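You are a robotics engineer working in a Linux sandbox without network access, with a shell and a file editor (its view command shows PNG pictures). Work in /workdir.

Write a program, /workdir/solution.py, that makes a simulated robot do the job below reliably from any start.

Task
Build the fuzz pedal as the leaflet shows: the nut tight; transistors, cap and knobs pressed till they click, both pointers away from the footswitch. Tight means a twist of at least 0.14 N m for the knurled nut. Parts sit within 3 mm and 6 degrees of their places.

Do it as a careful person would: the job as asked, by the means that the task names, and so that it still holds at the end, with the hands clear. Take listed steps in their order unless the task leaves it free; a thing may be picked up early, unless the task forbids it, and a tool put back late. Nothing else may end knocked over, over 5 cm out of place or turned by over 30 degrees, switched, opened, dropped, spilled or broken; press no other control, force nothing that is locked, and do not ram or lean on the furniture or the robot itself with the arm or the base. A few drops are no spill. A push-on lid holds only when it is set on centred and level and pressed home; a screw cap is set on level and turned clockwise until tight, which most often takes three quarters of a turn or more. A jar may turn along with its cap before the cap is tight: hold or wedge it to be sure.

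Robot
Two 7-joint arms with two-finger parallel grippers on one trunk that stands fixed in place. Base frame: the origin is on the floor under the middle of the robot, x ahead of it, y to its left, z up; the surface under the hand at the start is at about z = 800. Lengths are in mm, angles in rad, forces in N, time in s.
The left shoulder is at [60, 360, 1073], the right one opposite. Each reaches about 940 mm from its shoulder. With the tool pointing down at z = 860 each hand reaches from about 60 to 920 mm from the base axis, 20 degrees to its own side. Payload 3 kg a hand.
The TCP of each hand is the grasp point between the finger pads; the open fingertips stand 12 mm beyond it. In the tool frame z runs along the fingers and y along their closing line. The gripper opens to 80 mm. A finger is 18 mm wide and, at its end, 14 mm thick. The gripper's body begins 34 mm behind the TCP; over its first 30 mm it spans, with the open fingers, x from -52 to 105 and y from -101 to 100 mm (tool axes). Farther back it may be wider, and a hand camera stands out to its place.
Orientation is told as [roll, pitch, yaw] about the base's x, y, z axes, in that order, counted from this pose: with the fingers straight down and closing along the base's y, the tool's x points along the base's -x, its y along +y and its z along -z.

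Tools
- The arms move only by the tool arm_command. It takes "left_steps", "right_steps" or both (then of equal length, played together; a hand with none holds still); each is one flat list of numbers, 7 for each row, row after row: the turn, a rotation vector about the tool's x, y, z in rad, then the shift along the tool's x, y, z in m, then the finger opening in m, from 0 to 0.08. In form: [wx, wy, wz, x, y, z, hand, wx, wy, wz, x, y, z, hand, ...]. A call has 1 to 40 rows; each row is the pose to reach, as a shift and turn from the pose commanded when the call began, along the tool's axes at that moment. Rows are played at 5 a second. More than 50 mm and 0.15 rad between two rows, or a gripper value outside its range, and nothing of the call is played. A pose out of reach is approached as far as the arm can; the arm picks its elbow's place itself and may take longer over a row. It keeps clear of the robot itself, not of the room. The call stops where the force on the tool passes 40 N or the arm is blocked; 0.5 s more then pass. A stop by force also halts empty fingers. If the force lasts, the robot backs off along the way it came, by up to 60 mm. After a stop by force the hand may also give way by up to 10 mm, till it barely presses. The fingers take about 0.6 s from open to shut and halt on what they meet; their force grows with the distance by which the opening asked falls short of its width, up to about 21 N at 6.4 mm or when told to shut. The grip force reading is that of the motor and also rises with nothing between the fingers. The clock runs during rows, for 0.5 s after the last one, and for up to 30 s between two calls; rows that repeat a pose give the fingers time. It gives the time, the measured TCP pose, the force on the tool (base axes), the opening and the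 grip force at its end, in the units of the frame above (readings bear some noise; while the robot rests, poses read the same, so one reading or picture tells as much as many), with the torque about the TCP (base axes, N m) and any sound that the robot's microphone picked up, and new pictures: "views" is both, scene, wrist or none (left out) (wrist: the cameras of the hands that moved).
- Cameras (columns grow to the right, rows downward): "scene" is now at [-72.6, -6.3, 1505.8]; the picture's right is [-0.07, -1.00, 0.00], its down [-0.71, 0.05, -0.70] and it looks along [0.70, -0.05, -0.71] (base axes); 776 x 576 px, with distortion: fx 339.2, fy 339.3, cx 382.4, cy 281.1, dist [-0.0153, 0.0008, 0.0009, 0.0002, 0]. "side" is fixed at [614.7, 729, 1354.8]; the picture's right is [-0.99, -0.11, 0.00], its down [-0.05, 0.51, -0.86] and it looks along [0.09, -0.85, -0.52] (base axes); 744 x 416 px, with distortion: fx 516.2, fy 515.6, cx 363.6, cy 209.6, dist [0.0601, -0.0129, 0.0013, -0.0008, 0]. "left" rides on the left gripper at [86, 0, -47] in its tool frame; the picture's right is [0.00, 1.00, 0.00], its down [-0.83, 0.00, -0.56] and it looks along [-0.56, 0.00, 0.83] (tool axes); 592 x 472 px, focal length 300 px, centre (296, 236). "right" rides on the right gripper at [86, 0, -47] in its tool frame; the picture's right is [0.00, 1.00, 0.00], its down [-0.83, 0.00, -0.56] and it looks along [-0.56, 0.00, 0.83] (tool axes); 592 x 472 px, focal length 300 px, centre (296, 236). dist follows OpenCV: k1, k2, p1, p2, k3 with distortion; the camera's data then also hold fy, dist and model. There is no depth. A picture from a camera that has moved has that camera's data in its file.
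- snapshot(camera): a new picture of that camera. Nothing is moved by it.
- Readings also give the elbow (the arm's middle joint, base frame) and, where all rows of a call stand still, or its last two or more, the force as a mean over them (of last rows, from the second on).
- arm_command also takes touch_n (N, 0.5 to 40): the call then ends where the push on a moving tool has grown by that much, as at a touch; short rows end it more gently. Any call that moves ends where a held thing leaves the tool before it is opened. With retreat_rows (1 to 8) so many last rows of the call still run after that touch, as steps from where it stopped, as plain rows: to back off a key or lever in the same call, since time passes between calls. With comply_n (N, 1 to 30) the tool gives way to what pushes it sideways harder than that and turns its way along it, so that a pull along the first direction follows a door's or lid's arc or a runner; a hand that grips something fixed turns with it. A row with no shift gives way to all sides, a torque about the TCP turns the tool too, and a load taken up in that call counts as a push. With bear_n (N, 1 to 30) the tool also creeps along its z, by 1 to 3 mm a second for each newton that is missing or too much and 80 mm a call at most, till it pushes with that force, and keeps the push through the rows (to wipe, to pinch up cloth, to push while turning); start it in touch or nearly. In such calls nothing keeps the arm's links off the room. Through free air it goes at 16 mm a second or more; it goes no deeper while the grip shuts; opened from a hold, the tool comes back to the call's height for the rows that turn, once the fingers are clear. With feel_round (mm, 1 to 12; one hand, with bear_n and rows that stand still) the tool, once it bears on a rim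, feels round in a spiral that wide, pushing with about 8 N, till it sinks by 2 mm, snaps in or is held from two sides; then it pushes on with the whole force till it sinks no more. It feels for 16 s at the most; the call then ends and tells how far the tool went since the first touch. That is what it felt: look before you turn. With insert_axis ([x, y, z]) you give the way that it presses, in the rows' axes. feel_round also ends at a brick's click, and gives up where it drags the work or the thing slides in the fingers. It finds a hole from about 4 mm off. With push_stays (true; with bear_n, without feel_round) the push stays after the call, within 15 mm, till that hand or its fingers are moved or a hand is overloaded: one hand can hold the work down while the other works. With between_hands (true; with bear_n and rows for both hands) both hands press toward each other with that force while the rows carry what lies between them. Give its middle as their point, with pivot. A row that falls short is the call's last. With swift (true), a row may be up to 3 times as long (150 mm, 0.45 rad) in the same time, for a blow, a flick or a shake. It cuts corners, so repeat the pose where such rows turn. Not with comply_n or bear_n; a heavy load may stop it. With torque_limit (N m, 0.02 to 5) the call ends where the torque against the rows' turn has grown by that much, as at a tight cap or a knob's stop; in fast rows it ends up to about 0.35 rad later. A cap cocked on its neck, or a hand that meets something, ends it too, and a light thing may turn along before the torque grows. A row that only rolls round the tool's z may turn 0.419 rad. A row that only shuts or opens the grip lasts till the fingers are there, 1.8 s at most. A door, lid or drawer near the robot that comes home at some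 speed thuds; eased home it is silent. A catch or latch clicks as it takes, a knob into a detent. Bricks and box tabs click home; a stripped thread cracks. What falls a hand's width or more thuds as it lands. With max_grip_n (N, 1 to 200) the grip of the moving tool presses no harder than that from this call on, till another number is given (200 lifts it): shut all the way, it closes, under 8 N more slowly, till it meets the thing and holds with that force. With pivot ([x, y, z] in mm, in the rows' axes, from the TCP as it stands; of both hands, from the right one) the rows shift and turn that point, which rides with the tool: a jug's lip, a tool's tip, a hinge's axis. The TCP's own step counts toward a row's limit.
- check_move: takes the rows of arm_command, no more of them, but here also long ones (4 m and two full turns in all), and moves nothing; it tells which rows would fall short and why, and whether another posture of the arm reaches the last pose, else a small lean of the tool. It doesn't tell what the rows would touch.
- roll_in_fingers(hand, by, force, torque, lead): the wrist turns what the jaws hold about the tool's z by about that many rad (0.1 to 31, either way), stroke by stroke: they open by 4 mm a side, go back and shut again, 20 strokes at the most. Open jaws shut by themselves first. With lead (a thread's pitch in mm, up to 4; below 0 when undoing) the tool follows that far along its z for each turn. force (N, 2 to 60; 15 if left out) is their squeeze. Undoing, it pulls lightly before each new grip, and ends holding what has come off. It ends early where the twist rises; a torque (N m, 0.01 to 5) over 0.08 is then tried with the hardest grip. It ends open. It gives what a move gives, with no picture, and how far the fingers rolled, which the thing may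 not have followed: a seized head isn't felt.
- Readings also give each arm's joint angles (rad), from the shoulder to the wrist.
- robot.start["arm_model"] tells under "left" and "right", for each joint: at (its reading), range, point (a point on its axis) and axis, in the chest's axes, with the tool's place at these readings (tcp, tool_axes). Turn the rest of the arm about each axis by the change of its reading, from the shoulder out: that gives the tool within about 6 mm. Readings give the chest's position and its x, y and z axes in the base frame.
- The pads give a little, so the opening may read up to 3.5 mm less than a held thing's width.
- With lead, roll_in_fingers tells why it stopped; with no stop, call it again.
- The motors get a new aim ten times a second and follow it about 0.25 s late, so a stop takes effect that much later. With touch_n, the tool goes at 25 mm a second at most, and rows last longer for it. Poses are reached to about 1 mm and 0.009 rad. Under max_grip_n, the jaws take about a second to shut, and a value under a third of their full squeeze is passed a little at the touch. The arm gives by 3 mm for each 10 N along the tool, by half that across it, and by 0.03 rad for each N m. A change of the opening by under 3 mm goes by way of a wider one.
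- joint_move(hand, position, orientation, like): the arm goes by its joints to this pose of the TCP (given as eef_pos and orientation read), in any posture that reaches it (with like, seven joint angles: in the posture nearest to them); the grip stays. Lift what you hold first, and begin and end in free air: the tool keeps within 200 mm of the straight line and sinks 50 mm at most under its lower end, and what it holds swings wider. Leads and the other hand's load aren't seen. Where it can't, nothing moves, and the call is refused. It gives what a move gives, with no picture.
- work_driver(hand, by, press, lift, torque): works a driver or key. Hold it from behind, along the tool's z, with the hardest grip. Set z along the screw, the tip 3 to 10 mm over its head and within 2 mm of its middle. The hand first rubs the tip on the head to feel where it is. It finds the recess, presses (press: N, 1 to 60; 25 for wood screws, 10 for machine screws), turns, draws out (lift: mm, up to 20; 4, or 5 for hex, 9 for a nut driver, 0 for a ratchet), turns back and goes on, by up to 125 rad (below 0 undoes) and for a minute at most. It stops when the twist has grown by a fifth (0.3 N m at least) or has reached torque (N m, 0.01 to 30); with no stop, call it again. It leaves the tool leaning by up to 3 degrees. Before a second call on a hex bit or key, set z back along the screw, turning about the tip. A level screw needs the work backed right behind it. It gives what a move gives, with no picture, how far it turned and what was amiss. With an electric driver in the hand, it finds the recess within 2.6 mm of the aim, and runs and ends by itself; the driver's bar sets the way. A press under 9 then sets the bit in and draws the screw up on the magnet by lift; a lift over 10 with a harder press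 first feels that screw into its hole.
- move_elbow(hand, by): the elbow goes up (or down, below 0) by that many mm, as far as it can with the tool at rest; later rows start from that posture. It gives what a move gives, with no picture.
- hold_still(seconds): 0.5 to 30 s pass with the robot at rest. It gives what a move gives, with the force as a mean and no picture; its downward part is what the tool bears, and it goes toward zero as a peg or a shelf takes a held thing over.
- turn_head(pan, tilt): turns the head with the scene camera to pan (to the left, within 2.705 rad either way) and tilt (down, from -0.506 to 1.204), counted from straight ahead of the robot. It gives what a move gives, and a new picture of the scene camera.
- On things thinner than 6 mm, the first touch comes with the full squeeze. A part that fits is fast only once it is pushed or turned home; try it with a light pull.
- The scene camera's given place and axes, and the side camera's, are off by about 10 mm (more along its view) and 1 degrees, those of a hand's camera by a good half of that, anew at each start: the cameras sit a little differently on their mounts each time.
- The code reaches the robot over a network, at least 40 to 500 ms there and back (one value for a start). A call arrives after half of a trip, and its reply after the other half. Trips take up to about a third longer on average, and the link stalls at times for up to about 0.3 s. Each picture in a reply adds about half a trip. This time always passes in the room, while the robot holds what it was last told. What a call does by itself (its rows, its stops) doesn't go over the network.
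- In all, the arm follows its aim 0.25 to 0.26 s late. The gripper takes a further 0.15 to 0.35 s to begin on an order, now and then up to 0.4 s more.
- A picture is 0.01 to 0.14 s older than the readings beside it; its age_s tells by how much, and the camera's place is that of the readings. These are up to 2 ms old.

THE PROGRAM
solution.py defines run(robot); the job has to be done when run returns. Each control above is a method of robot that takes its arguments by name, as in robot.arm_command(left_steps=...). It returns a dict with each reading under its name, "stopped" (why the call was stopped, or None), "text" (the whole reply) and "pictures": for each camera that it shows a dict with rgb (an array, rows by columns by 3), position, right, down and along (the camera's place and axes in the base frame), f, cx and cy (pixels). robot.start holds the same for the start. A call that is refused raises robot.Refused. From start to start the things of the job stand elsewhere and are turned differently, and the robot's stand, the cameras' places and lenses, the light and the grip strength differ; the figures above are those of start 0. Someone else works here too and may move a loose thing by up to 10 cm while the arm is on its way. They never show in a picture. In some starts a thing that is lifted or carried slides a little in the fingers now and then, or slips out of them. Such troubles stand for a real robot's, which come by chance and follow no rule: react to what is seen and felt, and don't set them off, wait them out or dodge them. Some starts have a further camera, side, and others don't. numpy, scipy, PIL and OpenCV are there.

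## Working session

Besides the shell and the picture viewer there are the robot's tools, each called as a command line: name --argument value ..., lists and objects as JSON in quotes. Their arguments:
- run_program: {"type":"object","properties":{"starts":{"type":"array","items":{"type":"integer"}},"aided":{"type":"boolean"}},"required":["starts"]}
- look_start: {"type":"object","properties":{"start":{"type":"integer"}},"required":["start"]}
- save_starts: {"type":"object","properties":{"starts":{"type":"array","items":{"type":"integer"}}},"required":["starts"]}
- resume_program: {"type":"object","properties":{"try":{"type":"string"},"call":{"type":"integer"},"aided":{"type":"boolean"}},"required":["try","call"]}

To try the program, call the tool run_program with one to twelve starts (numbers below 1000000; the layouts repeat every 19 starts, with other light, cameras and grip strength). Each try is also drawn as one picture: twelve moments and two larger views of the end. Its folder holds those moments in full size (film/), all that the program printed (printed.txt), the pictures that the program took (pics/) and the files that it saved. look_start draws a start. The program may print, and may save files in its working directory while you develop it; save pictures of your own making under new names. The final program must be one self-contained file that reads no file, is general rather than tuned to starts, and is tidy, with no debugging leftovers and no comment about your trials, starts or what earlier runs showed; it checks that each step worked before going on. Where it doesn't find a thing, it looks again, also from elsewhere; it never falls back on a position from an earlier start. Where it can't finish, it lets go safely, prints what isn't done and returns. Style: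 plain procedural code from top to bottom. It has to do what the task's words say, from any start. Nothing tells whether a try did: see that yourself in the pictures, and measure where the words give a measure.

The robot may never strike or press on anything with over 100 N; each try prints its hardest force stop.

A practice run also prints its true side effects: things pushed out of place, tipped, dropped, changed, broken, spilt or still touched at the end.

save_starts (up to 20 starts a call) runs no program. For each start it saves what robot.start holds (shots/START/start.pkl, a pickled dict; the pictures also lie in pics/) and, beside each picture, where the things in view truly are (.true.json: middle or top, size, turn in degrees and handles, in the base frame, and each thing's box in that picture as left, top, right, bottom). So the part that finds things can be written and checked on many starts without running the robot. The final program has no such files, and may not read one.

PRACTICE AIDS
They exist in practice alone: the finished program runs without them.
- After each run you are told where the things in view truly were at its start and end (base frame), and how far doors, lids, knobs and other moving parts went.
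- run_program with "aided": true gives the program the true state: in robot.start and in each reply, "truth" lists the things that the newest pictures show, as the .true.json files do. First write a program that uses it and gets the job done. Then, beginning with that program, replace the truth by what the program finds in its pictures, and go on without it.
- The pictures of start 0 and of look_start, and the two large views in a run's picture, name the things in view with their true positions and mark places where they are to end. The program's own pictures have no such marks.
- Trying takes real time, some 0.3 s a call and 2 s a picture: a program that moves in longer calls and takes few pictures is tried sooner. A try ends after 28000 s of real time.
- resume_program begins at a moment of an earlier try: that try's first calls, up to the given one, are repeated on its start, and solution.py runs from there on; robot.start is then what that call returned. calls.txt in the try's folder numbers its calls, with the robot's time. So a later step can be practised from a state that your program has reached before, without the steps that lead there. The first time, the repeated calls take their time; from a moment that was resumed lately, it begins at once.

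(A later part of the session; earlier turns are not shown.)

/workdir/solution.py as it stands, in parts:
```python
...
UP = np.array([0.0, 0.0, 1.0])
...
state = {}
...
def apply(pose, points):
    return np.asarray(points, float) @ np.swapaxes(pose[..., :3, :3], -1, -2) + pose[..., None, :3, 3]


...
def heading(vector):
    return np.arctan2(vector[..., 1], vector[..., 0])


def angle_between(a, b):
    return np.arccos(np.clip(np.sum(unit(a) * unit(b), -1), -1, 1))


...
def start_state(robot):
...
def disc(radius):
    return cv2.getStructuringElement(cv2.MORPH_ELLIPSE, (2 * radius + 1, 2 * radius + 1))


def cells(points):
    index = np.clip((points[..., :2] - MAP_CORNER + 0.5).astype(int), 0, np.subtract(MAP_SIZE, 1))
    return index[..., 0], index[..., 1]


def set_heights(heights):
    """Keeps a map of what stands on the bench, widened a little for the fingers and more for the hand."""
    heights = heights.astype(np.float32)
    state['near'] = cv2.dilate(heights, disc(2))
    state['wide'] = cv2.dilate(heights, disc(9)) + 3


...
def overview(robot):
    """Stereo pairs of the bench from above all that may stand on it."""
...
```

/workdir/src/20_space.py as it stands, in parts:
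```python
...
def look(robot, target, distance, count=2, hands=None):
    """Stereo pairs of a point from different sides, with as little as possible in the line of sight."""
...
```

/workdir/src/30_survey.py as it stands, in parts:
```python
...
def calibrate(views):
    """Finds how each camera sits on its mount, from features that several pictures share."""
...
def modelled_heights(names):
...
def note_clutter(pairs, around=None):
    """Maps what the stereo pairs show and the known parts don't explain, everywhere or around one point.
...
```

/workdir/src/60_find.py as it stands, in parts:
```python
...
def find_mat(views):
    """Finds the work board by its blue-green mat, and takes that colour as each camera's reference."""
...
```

```bash
cd /workdir; kill -- -$(cat /tmp/bash_jobs.1000/2f52405bb664/pid); cat /tmp/a.txt; OMP_NUM_THREADS=1 python3 -m cProfile -s tottime dev/t_find.py transistor,cap 3 | head -32
```

```text
3 |bas [0.71 e0.7 t0/0] |cov [0.85 e0.3 t0/0] |boa [0.75 e1.0 t0/0] |nut [0.70 e0.3 t4/0] |cap [0.76 e1.1 t8/0] |cre [0.66 e2.6 t4/0] |blu [0.76 e0.6 t4/0] 28s
95 |bas [0.69 e0.6 t0/0] |cov [0.82 e1.0 t0/0] |boa [0.75 e1.0 t0/0] |nut [0.67 e0.9 t1/0] |cap [0.67 e1.5 t1/0] |cre [0.61 e2.4 t4/0] |blu [0.74 e2.0 t3/0] 30s
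97 |bas [0.69 e1.7 t0/0] |cov [0.83 e0.8 t0/0] |boa [0.75 e0.5 t1/0] |nut [0.72 e1.3 t3/0] |cap [0.83 e1.2 t4/0] |cre [0.66 e1.6 t7/0] |blu [0.76 e1.1 t4/0] 31s
99 |bas [0.71 e1.0 t0/0] |cov [0.84 e0.2 t0/0] |boa [0.74 e1.1 t1/0] |nut [0.71 e0.9 t4/0] |cap [0.75 e0.8 t8/0] |cre [0.67 e2.5 t4/0] |blu [0.68 e0.8 t91/96] 27s
100 |bas [0.72 e1.5 t0/0] |cov [0.82 e0.3 t0/0] |boa [0.73 e0.8 t0/0] |nut [0.71 e0.7 t3/0] |cap [0.75 e0.7 t5/0] |cre [0.68 e1.5 t4/0] |blu [0.77 e0.4 t3/0] 25s
101 |bas [0.75 e1.9 t0/0] |cov [0.84 e1.2 t0/0] |boa [0.74 e0.8 t1/0] |nut [0.77 e1.1 t1/0] |cap [0.85 e1.4 t3/0] |cre [0.65 e1.1 t97/95] |blu [0.73 e2.3 t25/34] 29s
102 |bas [0.70 e1.7 t0/0] |cov [0.80 e0.9 t0/0] |boa [0.71 e0.4 t1/0] |nut [0.67 e1.2 t40/39] |cap [0.75 e1.1 t2/0] |cre [0.65 e0.8 t4/0] |blu [0.60 e0.7 t42/40] 26s
105 |bas [0.71 e1.3 t0/0] |cov [0.78 e1.1 t0/0] |boa [0.71 e0.1 t0/0] |nut [0.74 e0.7 t2/0] |cap [0.74 e0.7 t6/0] |cre [0.59 e1.4 t43/46] |blu [0.75 e0.5 t4/0] 32s
107 |bas [0.74 e1.2 t0/0] |cov [0.88 e0.4 t0/0] |boa [0.75 e0.8 t1/0] |nut [0.76 e0.7 t3/0] |cap [0.84 e0.6 t5/0] |cre [0.69 e2.0 t3/0] |blu [0.77 e1.9 t3/0] 23s
109 |bas [0.74 e1.3 t0/0] |cov [0.84 e0.7 t0/0] |boa [0.74 e1.0 t1/0] |nut [0.72 e0.2 t2/0] |cap [0.84 e0.8 t6/0] |cre [0.74 e2.1 t5/0] |blu [0.71 e0.5 t96/95] 22s
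110 |bas [0.74 e1.4 t0/0] |cov [0.85 e0.6 t0/0] |boa [0.76 e1.1 t1/0] |nut [0.71 e0.3 t3/0] |cap [0.75 e0.6 t45/46] |cre [0.71 e1.8 t5/0] |blu [0.72 e0.8 t96/95] 20s
111 |bas [0.73 e0.7 t0/0] |cov [0.84 e0.3 t0/0] |boa [0.75 e0.8 t0/0] |nut [0.77 e0.7 t2/0] |cap [0.76 e0.5 t3/0] |cre [0.68 e2.0 t5/0] |blu 0.53 21s
113 |bas [0.69 e1.7 t1/0] |cov [0.88 e0.9 t0/0] |boa [0.75 e1.1 t1/0] |nut [0.73 e0.9 t2/0] |cap [0.85 e1.0 t2/0] |cre [0.71 e1.0 t3/0] |blu [0.68 e4.1 t3/37] 21s
3 |tra [0.81 e1.4 t6/0] 0.53 0.49 [0.71 e0.9 t4/0] 0.58 |cap [0.76 e1.1 t8/0] 12s
         1852915 function calls (1835206 primitive calls) in 13.479 seconds

   Ordered by: internal time

   ncalls  tottime  percall  cumtime  percall filename:lineno(function)
        6    1.904    0.317    6.305    1.051 60_find.py:88(search)
     7416    1.547    0.000    3.149    0.000 40_models.py:76(first_hit)
     5418    1.195    0.000    1.195    0.000 {remap}
    51360    1.012    0.000    1.012    0.000 {method 'reduce' of 'numpy.ufunc' objects}
      208    0.566    0.003    0.674    0.003 50_fit.py:28(likeness)
    14832    0.543    0.000    0.543    0.000 {method 'reduceat' of 'numpy.ufunc' objects}
      956    0.464    0.000    1.470    0.002 50_fit.py:82(nearest_edges)
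     2244    0.462    0.000    2.000    0.001 50_fit.py:51(outline)
    22248    0.446    0.000    0.504    0.000 40_models.py:79(<genexpr>)
    15421    0.439    0.000    0.521    0.000 10_arm.py:51(apply)
    13592    0.302    0.000    0.585    0.000 _linalg.py:557(inv)
     4852    0.238    0.000    0.669    0.000 30_survey.py:9(project)
       11    0.237    0.022    0.424    0.039 40_models.py:18(shape)
     5860    0.185    0.000    0.185    0.000 60_find.py:82(pixels)
        3    0.181    0.060    1.591    0.530 60_find.py:10(colour_spots)
     1704    0.170    0.000    1.137    0.001 50_fit.py:63(surface)
     9531    0.165    0.000    0.419    0.000 _linalg.py:2623(norm)
    62305    0.157    0.000    0.157    0.000 {built-in method numpy.asarray}
      858    0.139    0.000    1.483    0.002 50_fit.py:40(in_sight)
    91/88    0.135    0.001    0.140    0.002 {built-in method _imp.create_dynamic}
     8436    0.127    0.000    0.127    0.000 {built-in method numpy._core._multiarray_umath.c_einsum}
     2568    0.117    0.000    0.149    0.000 _index_tricks_impl.py:344(__getitem__)
       31    0.099    0.003    3.299    0.106 50_fit.py:99(refine)
       26    0.098    0.004    0.098    0.004 {filter2D}
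     4958    0.075    0.000    0.231    0.000 10_arm.py:22(unit)
      505    0.062    0.000    0.062    0.000 {built-in method marshal.loads}
```

```bash
cd /workdir; cat > dev/main_data.py <<'E'

import pickle,time,os
KIND={'pedal base':'base','fuzz circuit board':'board','pedal cover':'cover','nine volt battery':'battery','germanium transistor':'transistor','knurled nut':'nut','footswitch cap':'cap','pointer knob':'knob'}
def log(*a):
    with open('log.txt','a') as f: print(*a,file=f)
def run(robot):
    start_state(robot); T={}
    snap=robot.snapshot
    class R:
        start=robot.start; arm_command=robot.arm_command
        def snapshot(self,camera):
            r=snap(camera=camera); t=r['truth']
            for x in (t['things'] if isinstance(t,dict) else t): T[(x['name'],tuple(x['centre']))]=x
            return r
    robot=R(); t0=time.time()
    high=overview(robot); calibrate(sum(high,[])); find_mat(sum(high,[])); note_clutter(high)
    log('high',len(high),time.time()-t0,state['reading']['time_s'])
    low=[]
    for x,y in ((-30,-130),(130,-130),(130,170),(-30,170)):
        low+=look(robot,apply(state['parts']['mat'],[(x,y,0)])[0],235)
    calibrate(sum(high+low,[])); note_clutter(high+low)
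    state['clutter']=np.maximum(state['clutter'],modelled_heights(['mat']))
    log('low',len(low),time.time()-t0,state['reading']['time_s'])
    close=[]
    for t in sorted(T.values(),key=lambda t:t['centre'][1]):
        k=KIND.get(t['name'])
        if k:
            c=np.array(t['centre']); H=state['clutter'].copy(); i,j=cells(c); r=14 if k not in('base','board','cover','battery') else 28
            H[i-r:i+r,j-r:j+r]=np.minimum(H[i-r:i+r,j-r:j+r],c[2]-4); set_heights(H); state['wide']=cv2.dilate(state['clutter'],disc(9))+3
            pairs=look(robot,c,{'base':170,'cover':170,'board':140}.get(k,125))
            close.append((t,pairs))
            log(k,len(pairs),[(p[0]['hand'],int(np.linalg.norm(p[0]['given'][:3,3]-c)),int(np.degrees(angle_between(p[0]['given'][:3,3]-c,UP))),int(np.degrees(heading(p[0]['given'][:3,3]-c)))) for p in pairs],int(time.time()-t0),state['reading']['time_s'])
    for v in sum(high+low,[]): v.pop('layer',None)
    pickle.dump({'high':high,'low':low,'close':close,'correction':state['correction'],'things':list(T.values()),'start':{k:v for k,v in robot.start.items() if k not in('pictures',)}},open('survey.pkl','wb'))
E
cat > dev/mk.sh <<'E'
#!/bin/bash
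cd /workdir; cat src/[0-8]*.py "$@" > solution.py; python3 -c "import ast;ast.parse(open('solution.py').read())"
E
chmod +x dev/mk.sh; dev/mk.sh dev/main_data.py
```

```text
(no output)
```

run_program --starts '[116,118,120,121,124,126,128,129]' --aided true

```text
start 116: the program crashed; ended at 0 s after 0 calls; force stops 0; side effects: none; picture: runs/025_start116/film.png
truly, at the start (base frame, mm): fuzz circuit board middle [809.0, -150.0, 840.0], turned -90.0 degrees; nine volt battery middle [680.0, -166.0, 820.0], turned -108.0 degrees; pedal cover middle [718.0, 158.0, 829.0], turned -16.0 degrees; germanium transistor middle [942.0, -172.0, 805.0], turned -20.0 degrees; germanium transistor middle [717.0, -107.0, 820.0], turned 179.0 degrees; knurled nut middle [890.0, -56.0, 805.0], turned 175.0 degrees; footswitch cap middle [644.0, -272.0, 806.0], turned 57.0 degrees; pointer knob middle [642.0, -5.0, 808.0], turned -126.0 degrees; pointer knob middle [807.0, 234.0, 808.0], turned 87.0 degrees; pedal base middle [765.0, -50.0, 846.0], turned -90.0 degrees; pedal work board middle [765.0, -50.0, 810.0], turned -90.0 degrees; hook-up wire middle [910.0, 138.0, 802.0], turned -90.0 degrees
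truly, at the end (base frame, mm): fuzz circuit board middle [809.0, -150.0, 840.0], turned -90.0 degrees; nine volt battery middle [680.0, -166.0, 820.0], turned -108.0 degrees; pedal cover middle [718.0, 158.0, 829.0], turned -16.0 degrees; germanium transistor middle [942.0, -172.0, 805.0], turned -20.0 degrees; germanium transistor middle [717.0, -107.0, 820.0], turned 179.0 degrees; knurled nut middle [890.0, -56.0, 805.0], turned 175.0 degrees; footswitch cap middle [644.0, -272.0, 806.0], turned 57.0 degrees; pointer knob middle [642.0, -5.0, 808.0], turned -126.0 degrees; pointer knob middle [807.0, 234.0, 808.0], turned 87.0 degrees; pedal base middle [765.0, -50.0, 846.0], turned -90.0 degrees; pedal work board middle [765.0, -50.0, 810.0], turned -90.0 degrees; hook-up wire middle [910.0, 138.0, 802.0], turned -90.0 degrees
Traceback (most recent call last):
  File "solution.py", line 906, in run
    high=overview(robot); calibrate(sum(high,[])); find_mat(sum(high,[])); note_clutter(high)
  File "solution.py", line 324, in overview
    move(robot, hand, raised(here, max(HIGH_Z + 50 - here[2, 3], 1)))
    ~~~~^^^^^^^^^^^^^^^^^^^^^^^^^^^^^^^^^^^^^^^^^^^^^^^^^^^^^^^^^^^^^
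  File "solution.py", line 174, in move
    return follow(robot, hand, line(tool_pose(hand), goal, step), opening, **options)
  File "solution.py", line 166, in follow
    reply = take_reading(robot.arm_command(**{hand + '_steps': rows.ravel().tolist()}, **options))
                         ~~~~~~~~~~~~~~~~~^^^^^^^^^^^^^^^^^^^^^^^^^^^^^^^^^^^^^^^^^^^^^^^^^^^^^^^
TypeError: Robot.__getattr__.<locals>.call() takes 0 positional arguments but 1 was given

start 118: the program crashed; ended at 0 s after 0 calls; force stops 0; side effects: none; picture: runs/025_start118/film.png
truly, at the start (base frame, mm): fuzz circuit board middle [810.0, -100.0, 840.0], turned -90.0 degrees; nine volt battery middle [881.0, -195.0, 816.0], turned -28.0 degrees; pedal cover middle [765.0, 105.0, 829.0], turned -90.0 degrees; germanium transistor middle [656.0, -50.0, 808.0], turned -18.0 degrees; germanium transistor middle [848.0, -242.0, 820.0], turned 42.0 degrees; knurled nut middle [888.0, -5.0, 805.0], turned -90.0 degrees; footswitch cap middle [749.0, -211.0, 818.0], turned 115.0 degrees; pointer knob middle [890.0, 153.0, 808.0], turned -23.0 degrees; pointer knob middle [642.0, 81.0, 810.0], turned 95.0 degrees; pedal base middle [765.0, 0.0, 846.0], turned -90.0 degrees; fuzz pedal leaflet middle [765.0, -485.0, 933.0], turned -90.0 degrees; pedal work board middle [765.0, 0.0, 810.0], turned -90.0 degrees; hook-up wire middle [910.0, 189.0, 802.0], turned -90.0 degrees
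truly, at the end (base frame, mm): fuzz circuit board middle [810.0, -100.0, 840.0], turned -90.0 degrees; nine volt battery middle [881.0, -195.0, 816.0], turned -28.0 degrees; pedal cover middle [765.0, 105.0, 829.0], turned -90.0 degrees; germanium transistor middle [656.0, -50.0, 808.0], turned -18.0 degrees; germanium transistor middle [848.0, -242.0, 820.0], turned 42.0 degrees; knurled nut middle [888.0, -5.0, 805.0], turned -90.0 degrees; footswitch cap middle [749.0, -211.0, 818.0], turned 115.0 degrees; pointer knob middle [890.0, 153.0, 808.0], turned -23.0 degrees; pointer knob middle [642.0, 81.0, 810.0], turned 95.0 degrees; pedal base middle [765.0, 0.0, 846.0], turned -90.0 degrees; fuzz pedal leaflet middle [765.0, -485.0, 933.0], turned -90.0 degrees; pedal work board middle [765.0, 0.0, 810.0], turned -90.0 degrees; hook-up wire middle [910.0, 189.0, 802.0], turned -90.0 degrees
Traceback (most recent call last):
  File "solution.py", line 906, in run
    high=overview(robot); calibrate(sum(high,[])); find_mat(sum(high,[])); note_clutter(high)
  File "solution.py", line 324, in overview
    move(robot, hand, raised(here, max(HIGH_Z + 50 - here[2, 3], 1)))
    ~~~~^^^^^^^^^^^^^^^^^^^^^^^^^^^^^^^^^^^^^^^^^^^^^^^^^^^^^^^^^^^^^
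  File "solution.py", line 174, in move
    return follow(robot, hand, line(tool_pose(hand), goal, step), opening, **options)
  File "solution.py", line 166, in follow
    reply = take_reading(robot.arm_command(**{hand + '_steps': rows.ravel().tolist()}, **options))
                         ~~~~~~~~~~~~~~~~~^^^^^^^^^^^^^^^^^^^^^^^^^^^^^^^^^^^^^^^^^^^^^^^^^^^^^^^
TypeError: Robot.__getattr__.<locals>.call() takes 0 positional arguments but 1 was given

start 120: the program crashed; ended at 0 s after 0 calls; force stops 0; side effects: none; picture: runs/025_start120/film.png
truly, at the start (base frame, mm): fuzz circuit board middle [709.0, -150.0, 840.0], turned -90.0 degrees; nine volt battery middle [631.0, -230.0, 820.0], turned -91.0 degrees; pedal cover middle [665.0, 55.0, 829.0], turned -90.0 degrees; germanium transistor middle [619.0, -103.0, 820.0], turned -170.0 degrees; germanium transistor middle [550.0, -172.0, 808.0], turned -40.0 degrees; knurled nut middle [793.0, 67.0, 805.0], turned -48.0 degrees; footswitch cap middle [572.0, -258.0, 818.0], turned -173.0 degrees; pointer knob middle [795.0, 117.0, 810.0], turned -100.0 degrees; pointer knob middle [778.0, -4.0, 813.0], turned -134.0 degrees; pedal base middle [665.0, -50.0, 846.0], turned -90.0 degrees; hook-up wire middle [810.0, 138.0, 802.0], turned -89.0 degrees; pedal work board middle [665.0, -50.0, 810.0], turned -90.0 degrees; soldering iron middle [915.0, 270.0, 848.0], turned -90.0 degrees; pedal circuit board middle [865.0, 140.0, 810.0], turned -90.0 degrees; fuzz pedal leaflet middle [665.0, -535.0, 933.0], turned -90.0 degrees; cable tester out socket middle [872.0, 20.0, 841.0], turned to 0.0 degrees (shut 0.0, open 30.0)
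truly, at the end (base frame, mm): fuzz circuit board middle [709.0, -150.0, 840.0], turned -90.0 degrees; nine volt battery middle [631.0, -230.0, 820.0], turned -91.0 degrees; pedal cover middle [665.0, 55.0, 829.0], turned -90.0 degrees; germanium transistor middle [619.0, -103.0, 820.0], turned -170.0 degrees; germanium transistor middle [550.0, -172.0, 808.0], turned -40.0 degrees; knurled nut middle [793.0, 67.0, 805.0], turned -48.0 degrees; footswitch cap middle [572.0, -258.0, 818.0], turned -173.0 degrees; pointer knob middle [795.0, 117.0, 810.0], turned -100.0 degrees; pointer knob middle [778.0, -4.0, 813.0], turned -134.0 degrees; pedal base middle [665.0, -50.0, 846.0], turned -90.0 degrees; hook-up wire middle [810.0, 138.0, 802.0], turned -89.0 degrees; pedal work board middle [665.0, -50.0, 810.0], turned -90.0 degrees; soldering iron middle [915.0, 270.0, 848.0], turned -90.0 degrees; pedal circuit board middle [865.0, 140.0, 810.0], turned -90.0 degrees; fuzz pedal leaflet middle [665.0, -535.0, 933.0], turned -90.0 degrees; cable tester out socket middle [872.0, 20.0, 841.0], turned to 0.0 degrees (shut 0.0, open 30.0)
truly, parts that move: cable tester out socket turns from 0 (shut) to 30 (open) degrees: 0 at the start, 0 to 0 on the way, 0 at the end
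Traceback (most recent call last):
  File "solution.py", line 906, in run
    high=overview(robot); calibrate(sum(high,[])); find_mat(sum(high,[])); note_clutter(high)
  File "solution.py", line 324, in overview
    move(robot, hand, raised(here, max(HIGH_Z + 50 - here[2, 3], 1)))
    ~~~~^^^^^^^^^^^^^^^^^^^^^^^^^^^^^^^^^^^^^^^^^^^^^^^^^^^^^^^^^^^^^
  File "solution.py", line 174, in move
    return follow(robot, hand, line(tool_pose(hand), goal, step), opening, **options)
  File "solution.py", line 166, in follow
    reply = take_reading(robot.arm_command(**{hand + '_steps': rows.ravel().tolist()}, **options))
                         ~~~~~~~~~~~~~~~~~^^^^^^^^^^^^^^^^^^^^^^^^^^^^^^^^^^^^^^^^^^^^^^^^^^^^^^^
TypeError: Robot.__getattr__.<locals>.call() takes 0 positional arguments but 1 was given

start 121: the program crashed; ended at 0 s after 0 calls; force stops 0; side effects: none; picture: runs/025_start121/film.png
truly, at the start (base frame, mm): fuzz circuit board middle [660.0, -200.0, 840.0], turned -90.0 degrees; nine volt battery middle [739.0, -306.0, 808.0], turned 71.0 degrees; pedal cover middle [615.0, 5.0, 829.0], turned -90.0 degrees; germanium transistor middle [611.0, 60.0, 820.0], turned 160.0 degrees; germanium transistor middle [580.0, -268.0, 820.0], turned 130.0 degrees; knurled nut middle [506.0, 26.0, 811.0], turned -80.0 degrees; footswitch cap middle [661.0, -346.0, 818.0], turned -9.0 degrees; pointer knob middle [653.0, 134.0, 820.0], turned 166.0 degrees; pointer knob middle [728.0, -5.0, 814.0], turned 130.0 degrees; fuzz pedal leaflet middle [615.0, -585.0, 933.0], turned -90.0 degrees; pedal base middle [615.0, -100.0, 846.0], turned -90.0 degrees; pedal work board middle [615.0, -100.0, 810.0], turned -90.0 degrees; jack plug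 middle [768.0, -360.0, 807.0], turned -90.0 degrees; jack plug middle [768.0, -265.0, 807.0], turned -90.0 degrees; jack plug middle [768.0, -400.0, 807.0], turned -90.0 degrees; jack plug middle [768.0, -225.0, 807.0], turned -90.0 degrees
truly, at the end (base frame, mm): fuzz circuit board middle [660.0, -200.0, 840.0], turned -90.0 degrees; nine volt battery middle [739.0, -306.0, 808.0], turned 71.0 degrees; pedal cover middle [615.0, 5.0, 829.0], turned -90.0 degrees; germanium transistor middle [611.0, 60.0, 820.0], turned 160.0 degrees; germanium transistor middle [580.0, -268.0, 820.0], turned 130.0 degrees; knurled nut middle [506.0, 26.0, 811.0], turned -80.0 degrees; footswitch cap middle [661.0, -346.0, 818.0], turned -9.0 degrees; pointer knob middle [653.0, 134.0, 820.0], turned 166.0 degrees; pointer knob middle [728.0, -5.0, 814.0], turned 130.0 degrees; fuzz pedal leaflet middle [615.0, -585.0, 933.0], turned -90.0 degrees; pedal base middle [615.0, -100.0, 846.0], turned -90.0 degrees; pedal work board middle [615.0, -100.0, 810.0], turned -90.0 degrees; jack plug middle [768.0, -360.0, 807.0], turned -90.0 degrees; jack plug middle [768.0, -265.0, 807.0], turned -90.0 degrees; jack plug middle [768.0, -400.0, 807.0], turned -90.0 degrees; jack plug middle [768.0, -225.0, 807.0], turned -90.0 degrees
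Traceback (most recent call last):
  File "solution.py", line 906, in run
    high=overview(robot); calibrate(sum(high,[])); find_mat(sum(high,[])); note_clutter(high)
  File "solution.py", line 324, in overview
    move(robot, hand, raised(here, max(HIGH_Z + 50 - here[2, 3], 1)))
    ~~~~^^^^^^^^^^^^^^^^^^^^^^^^^^^^^^^^^^^^^^^^^^^^^^^^^^^^^^^^^^^^^
  File "solution.py", line 174, in move
    return follow(robot, hand, line(tool_pose(hand), goal, step), opening, **options)
  File "solution.py", line 166, in follow
    reply = take_reading(robot.arm_command(**{hand + '_steps': rows.ravel().tolist()}, **options))
                         ~~~~~~~~~~~~~~~~~^^^^^^^^^^^^^^^^^^^^^^^^^^^^^^^^^^^^^^^^^^^^^^^^^^^^^^^
TypeError: Robot.__getattr__.<locals>.call() takes 0 positional arguments but 1 was given

start 124: the program crashed; ended at 0 s after 0 calls; force stops 0; side effects: none; picture: runs/025_start124/film.png
truly, at the start (base frame, mm): fuzz circuit board middle [759.0, -200.0, 840.0], turned -90.0 degrees; nine volt battery middle [610.0, -282.0, 819.0], turned 170.0 degrees; pedal cover middle [673.0, 80.0, 829.0], turned -83.0 degrees; germanium transistor middle [835.0, -179.0, 808.0], turned -71.0 degrees; germanium transistor middle [730.0, -311.0, 820.0], turned -176.0 degrees; knurled nut middle [850.0, -72.0, 805.0], turned -73.0 degrees; footswitch cap middle [592.0, -177.0, 806.0], turned -160.0 degrees; pointer knob middle [828.0, 39.0, 814.0], turned 44.0 degrees; pointer knob middle [783.0, 157.0, 820.0], turned 53.0 degrees; fuzz pedal leaflet middle [715.0, -585.0, 933.0], turned -90.0 degrees; pedal base middle [715.0, -100.0, 846.0], turned -90.0 degrees; pedal work board middle [715.0, -100.0, 810.0], turned -90.0 degrees
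truly, at the end (base frame, mm): fuzz circuit board middle [759.0, -200.0, 840.0], turned -90.0 degrees; nine volt battery middle [610.0, -282.0, 819.0], turned 170.0 degrees; pedal cover middle [673.0, 80.0, 829.0], turned -83.0 degrees; germanium transistor middle [835.0, -179.0, 808.0], turned -71.0 degrees; germanium transistor middle [730.0, -311.0, 820.0], turned -176.0 degrees; knurled nut middle [850.0, -72.0, 805.0], turned -73.0 degrees; footswitch cap middle [592.0, -177.0, 806.0], turned -160.0 degrees; pointer knob middle [828.0, 39.0, 814.0], turned 44.0 degrees; pointer knob middle [783.0, 157.0, 820.0], turned 53.0 degrees; fuzz pedal leaflet middle [715.0, -585.0, 933.0], turned -90.0 degrees; pedal base middle [715.0, -100.0, 846.0], turned -90.0 degrees; pedal work board middle [715.0, -100.0, 810.0], turned -90.0 degrees
Traceback (most recent call last):
  File "solution.py", line 906, in run
    high=overview(robot); calibrate(sum(high,[])); find_mat(sum(high,[])); note_clutter(high)
  File "solution.py", line 324, in overview
    move(robot, hand, raised(here, max(HIGH_Z + 50 - here[2, 3], 1)))
    ~~~~^^^^^^^^^^^^^^^^^^^^^^^^^^^^^^^^^^^^^^^^^^^^^^^^^^^^^^^^^^^^^
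  File "solution.py", line 174, in move
    return follow(robot, hand, line(tool_pose(hand), goal, step), opening, **options)
  File "solution.py", line 166, in follow
    reply = take_reading(robot.arm_command(**{hand + '_steps': rows.ravel().tolist()}, **options))
                         ~~~~~~~~~~~~~~~~~^^^^^^^^^^^^^^^^^^^^^^^^^^^^^^^^^^^^^^^^^^^^^^^^^^^^^^^
TypeError: Robot.__getattr__.<locals>.call() takes 0 positional arguments but 1 was given

start 126: the program crashed; ended at 0 s after 0 calls; force stops 0; side effects: none; picture: runs/025_start126/film.png
truly, at the start (base frame, mm): fuzz circuit board middle [759.0, -150.0, 840.0], turned -90.0 degrees; nine volt battery middle [589.0, -162.0, 813.0], turned -107.0 degrees; pedal cover middle [715.0, 55.0, 829.0], turned -90.0 degrees; germanium transistor middle [846.0, 34.0, 808.0], turned 65.0 degrees; germanium transistor middle [847.0, -268.0, 808.0], turned -2.0 degrees; knurled nut middle [844.0, -106.0, 805.0], turned 109.0 degrees; footswitch cap middle [598.0, -277.0, 806.0], turned 31.0 degrees; pointer knob middle [597.0, 137.0, 808.0], turned -28.0 degrees; pointer knob middle [603.0, -15.0, 808.0], turned -40.0 degrees; pedal base middle [715.0, -50.0, 846.0], turned -90.0 degrees; pedal work board middle [715.0, -50.0, 810.0], turned -90.0 degrees; hook-up wire middle [860.0, 138.0, 802.0], turned -90.0 degrees; fuzz pedal leaflet middle [715.0, -535.0, 933.0], turned -90.0 degrees; pedal circuit board middle [915.0, 140.0, 810.0], turned -90.0 degrees; soldering iron middle [965.0, 270.0, 848.0], turned -90.0 degrees
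truly, at the end (base frame, mm): fuzz circuit board middle [759.0, -150.0, 840.0], turned -90.0 degrees; nine volt battery middle [589.0, -162.0, 813.0], turned -107.0 degrees; pedal cover middle [715.0, 55.0, 829.0], turned -90.0 degrees; germanium transistor middle [846.0, 34.0, 808.0], turned 65.0 degrees; germanium transistor middle [847.0, -268.0, 808.0], turned -2.0 degrees; knurled nut middle [844.0, -106.0, 805.0], turned 109.0 degrees; footswitch cap middle [598.0, -277.0, 806.0], turned 31.0 degrees; pointer knob middle [597.0, 137.0, 808.0], turned -28.0 degrees; pointer knob middle [603.0, -15.0, 808.0], turned -40.0 degrees; pedal base middle [715.0, -50.0, 846.0], turned -90.0 degrees; pedal work board middle [715.0, -50.0, 810.0], turned -90.0 degrees; hook-up wire middle [860.0, 138.0, 802.0], turned -90.0 degrees; fuzz pedal leaflet middle [715.0, -535.0, 933.0], turned -90.0 degrees; pedal circuit board middle [915.0, 140.0, 810.0], turned -90.0 degrees; soldering iron middle [965.0, 270.0, 848.0], turned -90.0 degrees
Traceback (most recent call last):
  File "solution.py", line 906, in run
    high=overview(robot); calibrate(sum(high,[])); find_mat(sum(high,[])); note_clutter(high)
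  File "solution.py", line 324, in overview
    move(robot, hand, raised(here, max(HIGH_Z + 50 - here[2, 3], 1)))
    ~~~~^^^^^^^^^^^^^^^^^^^^^^^^^^^^^^^^^^^^^^^^^^^^^^^^^^^^^^^^^^^^^
  File "solution.py", line 174, in move
    return follow(robot, hand, line(tool_pose(hand), goal, step), opening, **options)
  File "solution.py", line 166, in follow
    reply = take_reading(robot.arm_command(**{hand + '_steps': rows.ravel().tolist()}, **options))
                         ~~~~~~~~~~~~~~~~~^^^^^^^^^^^^^^^^^^^^^^^^^^^^^^^^^^^^^^^^^^^^^^^^^^^^^^^
TypeError: Robot.__getattr__.<locals>.call() takes 0 positional arguments but 1 was given

start 128: the program crashed; ended at 0 s after 0 calls; force stops 0; side effects: none; picture: runs/025_start128/film.png
truly, at the start (base frame, mm): fuzz circuit board middle [760.0, -50.0, 840.0], turned -90.0 degrees; nine volt battery middle [896.0, -50.0, 808.0], turned 81.0 degrees; pedal cover middle [715.0, 155.0, 829.0], turned -90.0 degrees; germanium transistor middle [877.0, -175.0, 806.0], turned 135.0 degrees; germanium transistor middle [591.0, 112.0, 808.0], turned -84.0 degrees; knurled nut middle [763.0, 255.0, 817.0], turned 46.0 degrees; footswitch cap middle [601.0, -116.0, 806.0], turned -40.0 degrees; pointer knob middle [721.0, 333.0, 808.0], turned -56.0 degrees; pointer knob middle [592.0, -29.0, 810.0], turned -72.0 degrees; pedal base middle [715.0, 50.0, 846.0], turned -90.0 degrees; pedal work board middle [715.0, 50.0, 810.0], turned -90.0 degrees; hook-up wire middle [860.0, 238.0, 802.0], turned -90.0 degrees; fuzz pedal leaflet middle [715.0, -435.0, 933.0], turned -90.0 degrees; cable tester out socket middle [922.0, 120.0, 841.0], turned to 0.0 degrees (shut 0.0, open 30.0); pedal circuit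 board middle [915.0, 240.0, 810.0], turned -90.0 degrees; cable tester test button middle [912.0, 70.0, 842.0], slid to -0.0 (shut 0.0, open 3.0)
truly, at the end (base frame, mm): fuzz circuit board middle [760.0, -50.0, 840.0], turned -90.0 degrees; nine volt battery middle [896.0, -50.0, 808.0], turned 81.0 degrees; pedal cover middle [715.0, 155.0, 829.0], turned -90.0 degrees; germanium transistor middle [877.0, -175.0, 806.0], turned 135.0 degrees; germanium transistor middle [591.0, 112.0, 808.0], turned -84.0 degrees; knurled nut middle [763.0, 255.0, 817.0], turned 46.0 degrees; footswitch cap middle [601.0, -116.0, 806.0], turned -40.0 degrees; pointer knob middle [721.0, 333.0, 808.0], turned -56.0 degrees; pointer knob middle [592.0, -29.0, 810.0], turned -72.0 degrees; pedal base middle [715.0, 50.0, 846.0], turned -90.0 degrees; pedal work board middle [715.0, 50.0, 810.0], turned -90.0 degrees; hook-up wire middle [860.0, 238.0, 802.0], turned -90.0 degrees; fuzz pedal leaflet middle [715.0, -435.0, 933.0], turned -90.0 degrees; cable tester out socket middle [922.0, 120.0, 841.0], turned to 0.0 degrees (shut 0.0, open 30.0); pedal circuit board middle [915.0, 240.0, 810.0], turned -90.0 degrees; cable tester test button middle [912.0, 70.0, 842.0], slid to -0.0 (shut 0.0, open 3.0)
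truly, parts that move: cable tester out socket turns from 0 (shut) to 30 (open) degrees: 0 at the start, 0 to 0 on the way, 0 at the end; cable tester test button slides from 0 (shut) to 3 (open) mm: -0 at the start, -0 to -0 on the way, -0 at the end
Traceback (most recent call last):
  File "solution.py", line 906, in run
    high=overview(robot); calibrate(sum(high,[])); find_mat(sum(high,[])); note_clutter(high)
  File "solution.py", line 324, in overview
    move(robot, hand, raised(here, max(HIGH_Z + 50 - here[2, 3], 1)))
    ~~~~^^^^^^^^^^^^^^^^^^^^^^^^^^^^^^^^^^^^^^^^^^^^^^^^^^^^^^^^^^^^^
  File "solution.py", line 174, in move
    return follow(robot, hand, line(tool_pose(hand), goal, step), opening, **options)
  File "solution.py", line 166, in follow
    reply = take_reading(robot.arm_command(**{hand + '_steps': rows.ravel().tolist()}, **options))
                         ~~~~~~~~~~~~~~~~~^^^^^^^^^^^^^^^^^^^^^^^^^^^^^^^^^^^^^^^^^^^^^^^^^^^^^^^
TypeError: Robot.__getattr__.<locals>.call() takes 0 positional arguments but 1 was given

start 129: the program crashed; ended at 0 s after 0 calls; force stops 0; side effects: none; picture: runs/025_start129/film.png
truly, at the start (base frame, mm): fuzz circuit board middle [759.0, -50.0, 840.0], turned -90.0 degrees; nine volt battery middle [919.0, -82.0, 816.0], turned 68.0 degrees; pedal cover middle [814.0, 205.0, 829.0], turned -7.0 degrees; germanium transistor middle [682.0, -181.0, 820.0], turned 168.0 degrees; germanium transistor middle [730.0, -182.0, 820.0], turned 125.0 degrees; knurled nut middle [706.0, 234.0, 817.0], turned -171.0 degrees; footswitch cap middle [605.0, 48.0, 812.0], turned 122.0 degrees; pointer knob middle [720.0, 281.0, 820.0], turned -1.0 degrees; pointer knob middle [830.0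, 14.0, 810.0], turned 99.0 degrees; fuzz pedal leaflet middle [715.0, -435.0, 933.0], turned -90.0 degrees; pedal base middle [715.0, 50.0, 846.0], turned -90.0 degrees; pedal work board middle [715.0, 50.0, 810.0], turned -90.0 degrees; soldering iron middle [965.0, 370.0, 848.0], turned -90.0 degrees; pedal circuit board middle [915.0, 240.0, 810.0], turned -90.0 degrees; cable tester out socket middle [922.0, 120.0, 841.0], turned to 0.0 degrees (shut 0.0, open 30.0); jack plug middle [868.0, -250.0, 807.0], turned -90.0 degrees
truly, at the end (base frame, mm): fuzz circuit board middle [759.0, -50.0, 840.0], turned -90.0 degrees; nine volt battery middle [919.0, -82.0, 816.0], turned 68.0 degrees; pedal cover middle [814.0, 205.0, 829.0], turned -7.0 degrees; germanium transistor middle [682.0, -181.0, 820.0], turned 168.0 degrees; germanium transistor middle [730.0, -182.0, 820.0], turned 125.0 degrees; knurled nut middle [706.0, 234.0, 817.0], turned -171.0 degrees; footswitch cap middle [605.0, 48.0, 812.0], turned 122.0 degrees; pointer knob middle [720.0, 281.0, 820.0], turned -1.0 degrees; pointer knob middle [830.0, 14.0, 810.0], turned 99.0 degrees; fuzz pedal leaflet middle [715.0, -435.0, 933.0], turned -90.0 degrees; pedal base middle [715.0, 50.0, 846.0], turned -90.0 degrees; pedal work board middle [715.0, 50.0, 810.0], turned -90.0 degrees; soldering iron middle [965.0, 370.0, 848.0], turned -90.0 degrees; pedal circuit board middle [915.0, 240.0, 810.0], turned -90.0 degrees; cable tester out socket middle [922.0, 120.0, 841.0], turned to 0.0 degrees (shut 0.0, open 30.0); jack plug middle [868.0, -250.0, 807.0], turned -90.0 degrees
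truly, parts that move: cable tester out socket turns from 0 (shut) to 30 (open) degrees: 0 at the start, 0 to 0 on the way, 0 at the end
Traceback (most recent call last):
  File "solution.py", line 906, in run
    high=overview(robot); calibrate(sum(high,[])); find_mat(sum(high,[])); note_clutter(high)
  File "solution.py", line 324, in overview
    move(robot, hand, raised(here, max(HIGH_Z + 50 - here[2, 3], 1)))
    ~~~~^^^^^^^^^^^^^^^^^^^^^^^^^^^^^^^^^^^^^^^^^^^^^^^^^^^^^^^^^^^^^
  File "solution.py", line 174, in move
    return follow(robot, hand, line(tool_pose(hand), goal, step), opening, **options)
  File "solution.py", line 166, in follow
    reply = take_reading(robot.arm_command(**{hand + '_steps': rows.ravel().tolist()}, **options))
                         ~~~~~~~~~~~~~~~~~^^^^^^^^^^^^^^^^^^^^^^^^^^^^^^^^^^^^^^^^^^^^^^^^^^^^^^^
TypeError: Robot.__getattr__.<locals>.call() takes 0 positional arguments but 1 was given
```

```bash
cd /workdir; sed -i 's/start=robot.start; arm_command=robot.arm_command/start=robot.start; arm_command=staticmethod(robot.arm_command)/' dev/main_data.py; dev/mk.sh dev/main_data.py; rm -rf runs/025_*
```

```text
(no output)
```

run_program --starts '[116]' --aided true

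```text
start 116: the program ran to its end; ended at 316 s after 152 calls; force stops 0; side effects: none; picture: runs/026_start116/film.png
truly, at the start (base frame, mm): fuzz circuit board middle [809.0, -150.0, 840.0], turned -90.0 degrees; nine volt battery middle [680.0, -166.0, 820.0], turned -108.0 degrees; pedal cover middle [718.0, 158.0, 829.0], turned -16.0 degrees; germanium transistor middle [942.0, -172.0, 805.0], turned -20.0 degrees; germanium transistor middle [717.0, -107.0, 820.0], turned 179.0 degrees; knurled nut middle [890.0, -56.0, 805.0], turned 175.0 degrees; footswitch cap middle [644.0, -272.0, 806.0], turned 57.0 degrees; pointer knob middle [642.0, -5.0, 808.0], turned -126.0 degrees; pointer knob middle [807.0, 234.0, 808.0], turned 87.0 degrees; pedal base middle [765.0, -50.0, 846.0], turned -90.0 degrees; pedal work board middle [765.0, -50.0, 810.0], turned -90.0 degrees; hook-up wire middle [910.0, 138.0, 802.0], turned -90.0 degrees
truly, at the end (base frame, mm): fuzz circuit board middle [809.0, -150.0, 840.0], turned -90.0 degrees; nine volt battery middle [680.0, -166.0, 820.0], turned -108.0 degrees; pedal cover middle [718.0, 158.0, 829.0], turned -16.0 degrees; germanium transistor middle [942.0, -172.0, 805.0], turned -20.0 degrees; germanium transistor middle [717.0, -107.0, 820.0], turned 179.0 degrees; knurled nut middle [890.0, -56.0, 805.0], turned 175.0 degrees; footswitch cap middle [644.0, -272.0, 806.0], turned 57.0 degrees; pointer knob middle [642.0, -5.0, 808.0], turned -126.0 degrees; pointer knob middle [807.0, 234.0, 808.0], turned 87.0 degrees; hook-up wire middle [910.0, 138.0, 802.0], turned -90.0 degrees; soldering iron middle [1015.0, 270.0, 848.0], turned -90.0 degrees; pedal circuit board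 middle [965.0, 140.0, 810.0], turned -90.0 degrees; iron stand middle [1005.0, 270.0, 827.0], turned -90.0 degrees; soldering iron lead middle [1003.0, 311.0, 808.0]; cable tester out socket middle [972.0, 20.0, 841.0], turned to 0.0 degrees (shut 0.0, open 30.0); solder reel middle [1079.0, 178.0, 821.0], turned -150.0 degrees
truly, parts that move: cable tester out socket turns from 0 (shut) to 30 (open) degrees: 0 at the start, 0 to 0 on the way, 0 at the end; cable tester test button slides from 0 (shut) to 3 (open) mm: -0 at the start, -0 to -0 on the way, -0 at the end; cable tester in socket turns from 0 (shut) to 30 (open) degrees: 0 at the start, 0 to 0 on the way, 0 at the end
```

```bash
cd /workdir; cat runs/*_start116/log.txt
```

```text
high 6 92.67907309532166 55.4
low 8 209.28159999847412 133.3
cap 2 [('right', 125, 36, -170), ('right', 126, 35, -59)] 255 170.3
transistor 2 [('right', 150, 10, 37), ('right', 150, 10, 56)] 278 184.5
battery 2 [('right', 125, 35, 29), ('right', 125, 36, -79)] 303 199.9
board 2 [('right', 141, 36, -79), ('right', 141, 35, 28)] 329 214.9
transistor 2 [('right', 122, 35, 29), ('right', 125, 36, -78)] 350 229.3
nut 2 [('right', 151, 10, 40), ('right', 187, 49, -135)] 371 246.8
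base 2 [('right', 170, 36, -133), ('right', 170, 35, 118)] 393 259.9
knob 2 [('right', 125, 36, 119), ('right', 124, 36, 10)] 420 278.5
cover 2 [('left', 172, 35, -168), ('left', 172, 35, 83)] 450 301.8
knob 2 [('left', 125, 35, 84), ('left', 127, 35, -170)] 471 315.4
```

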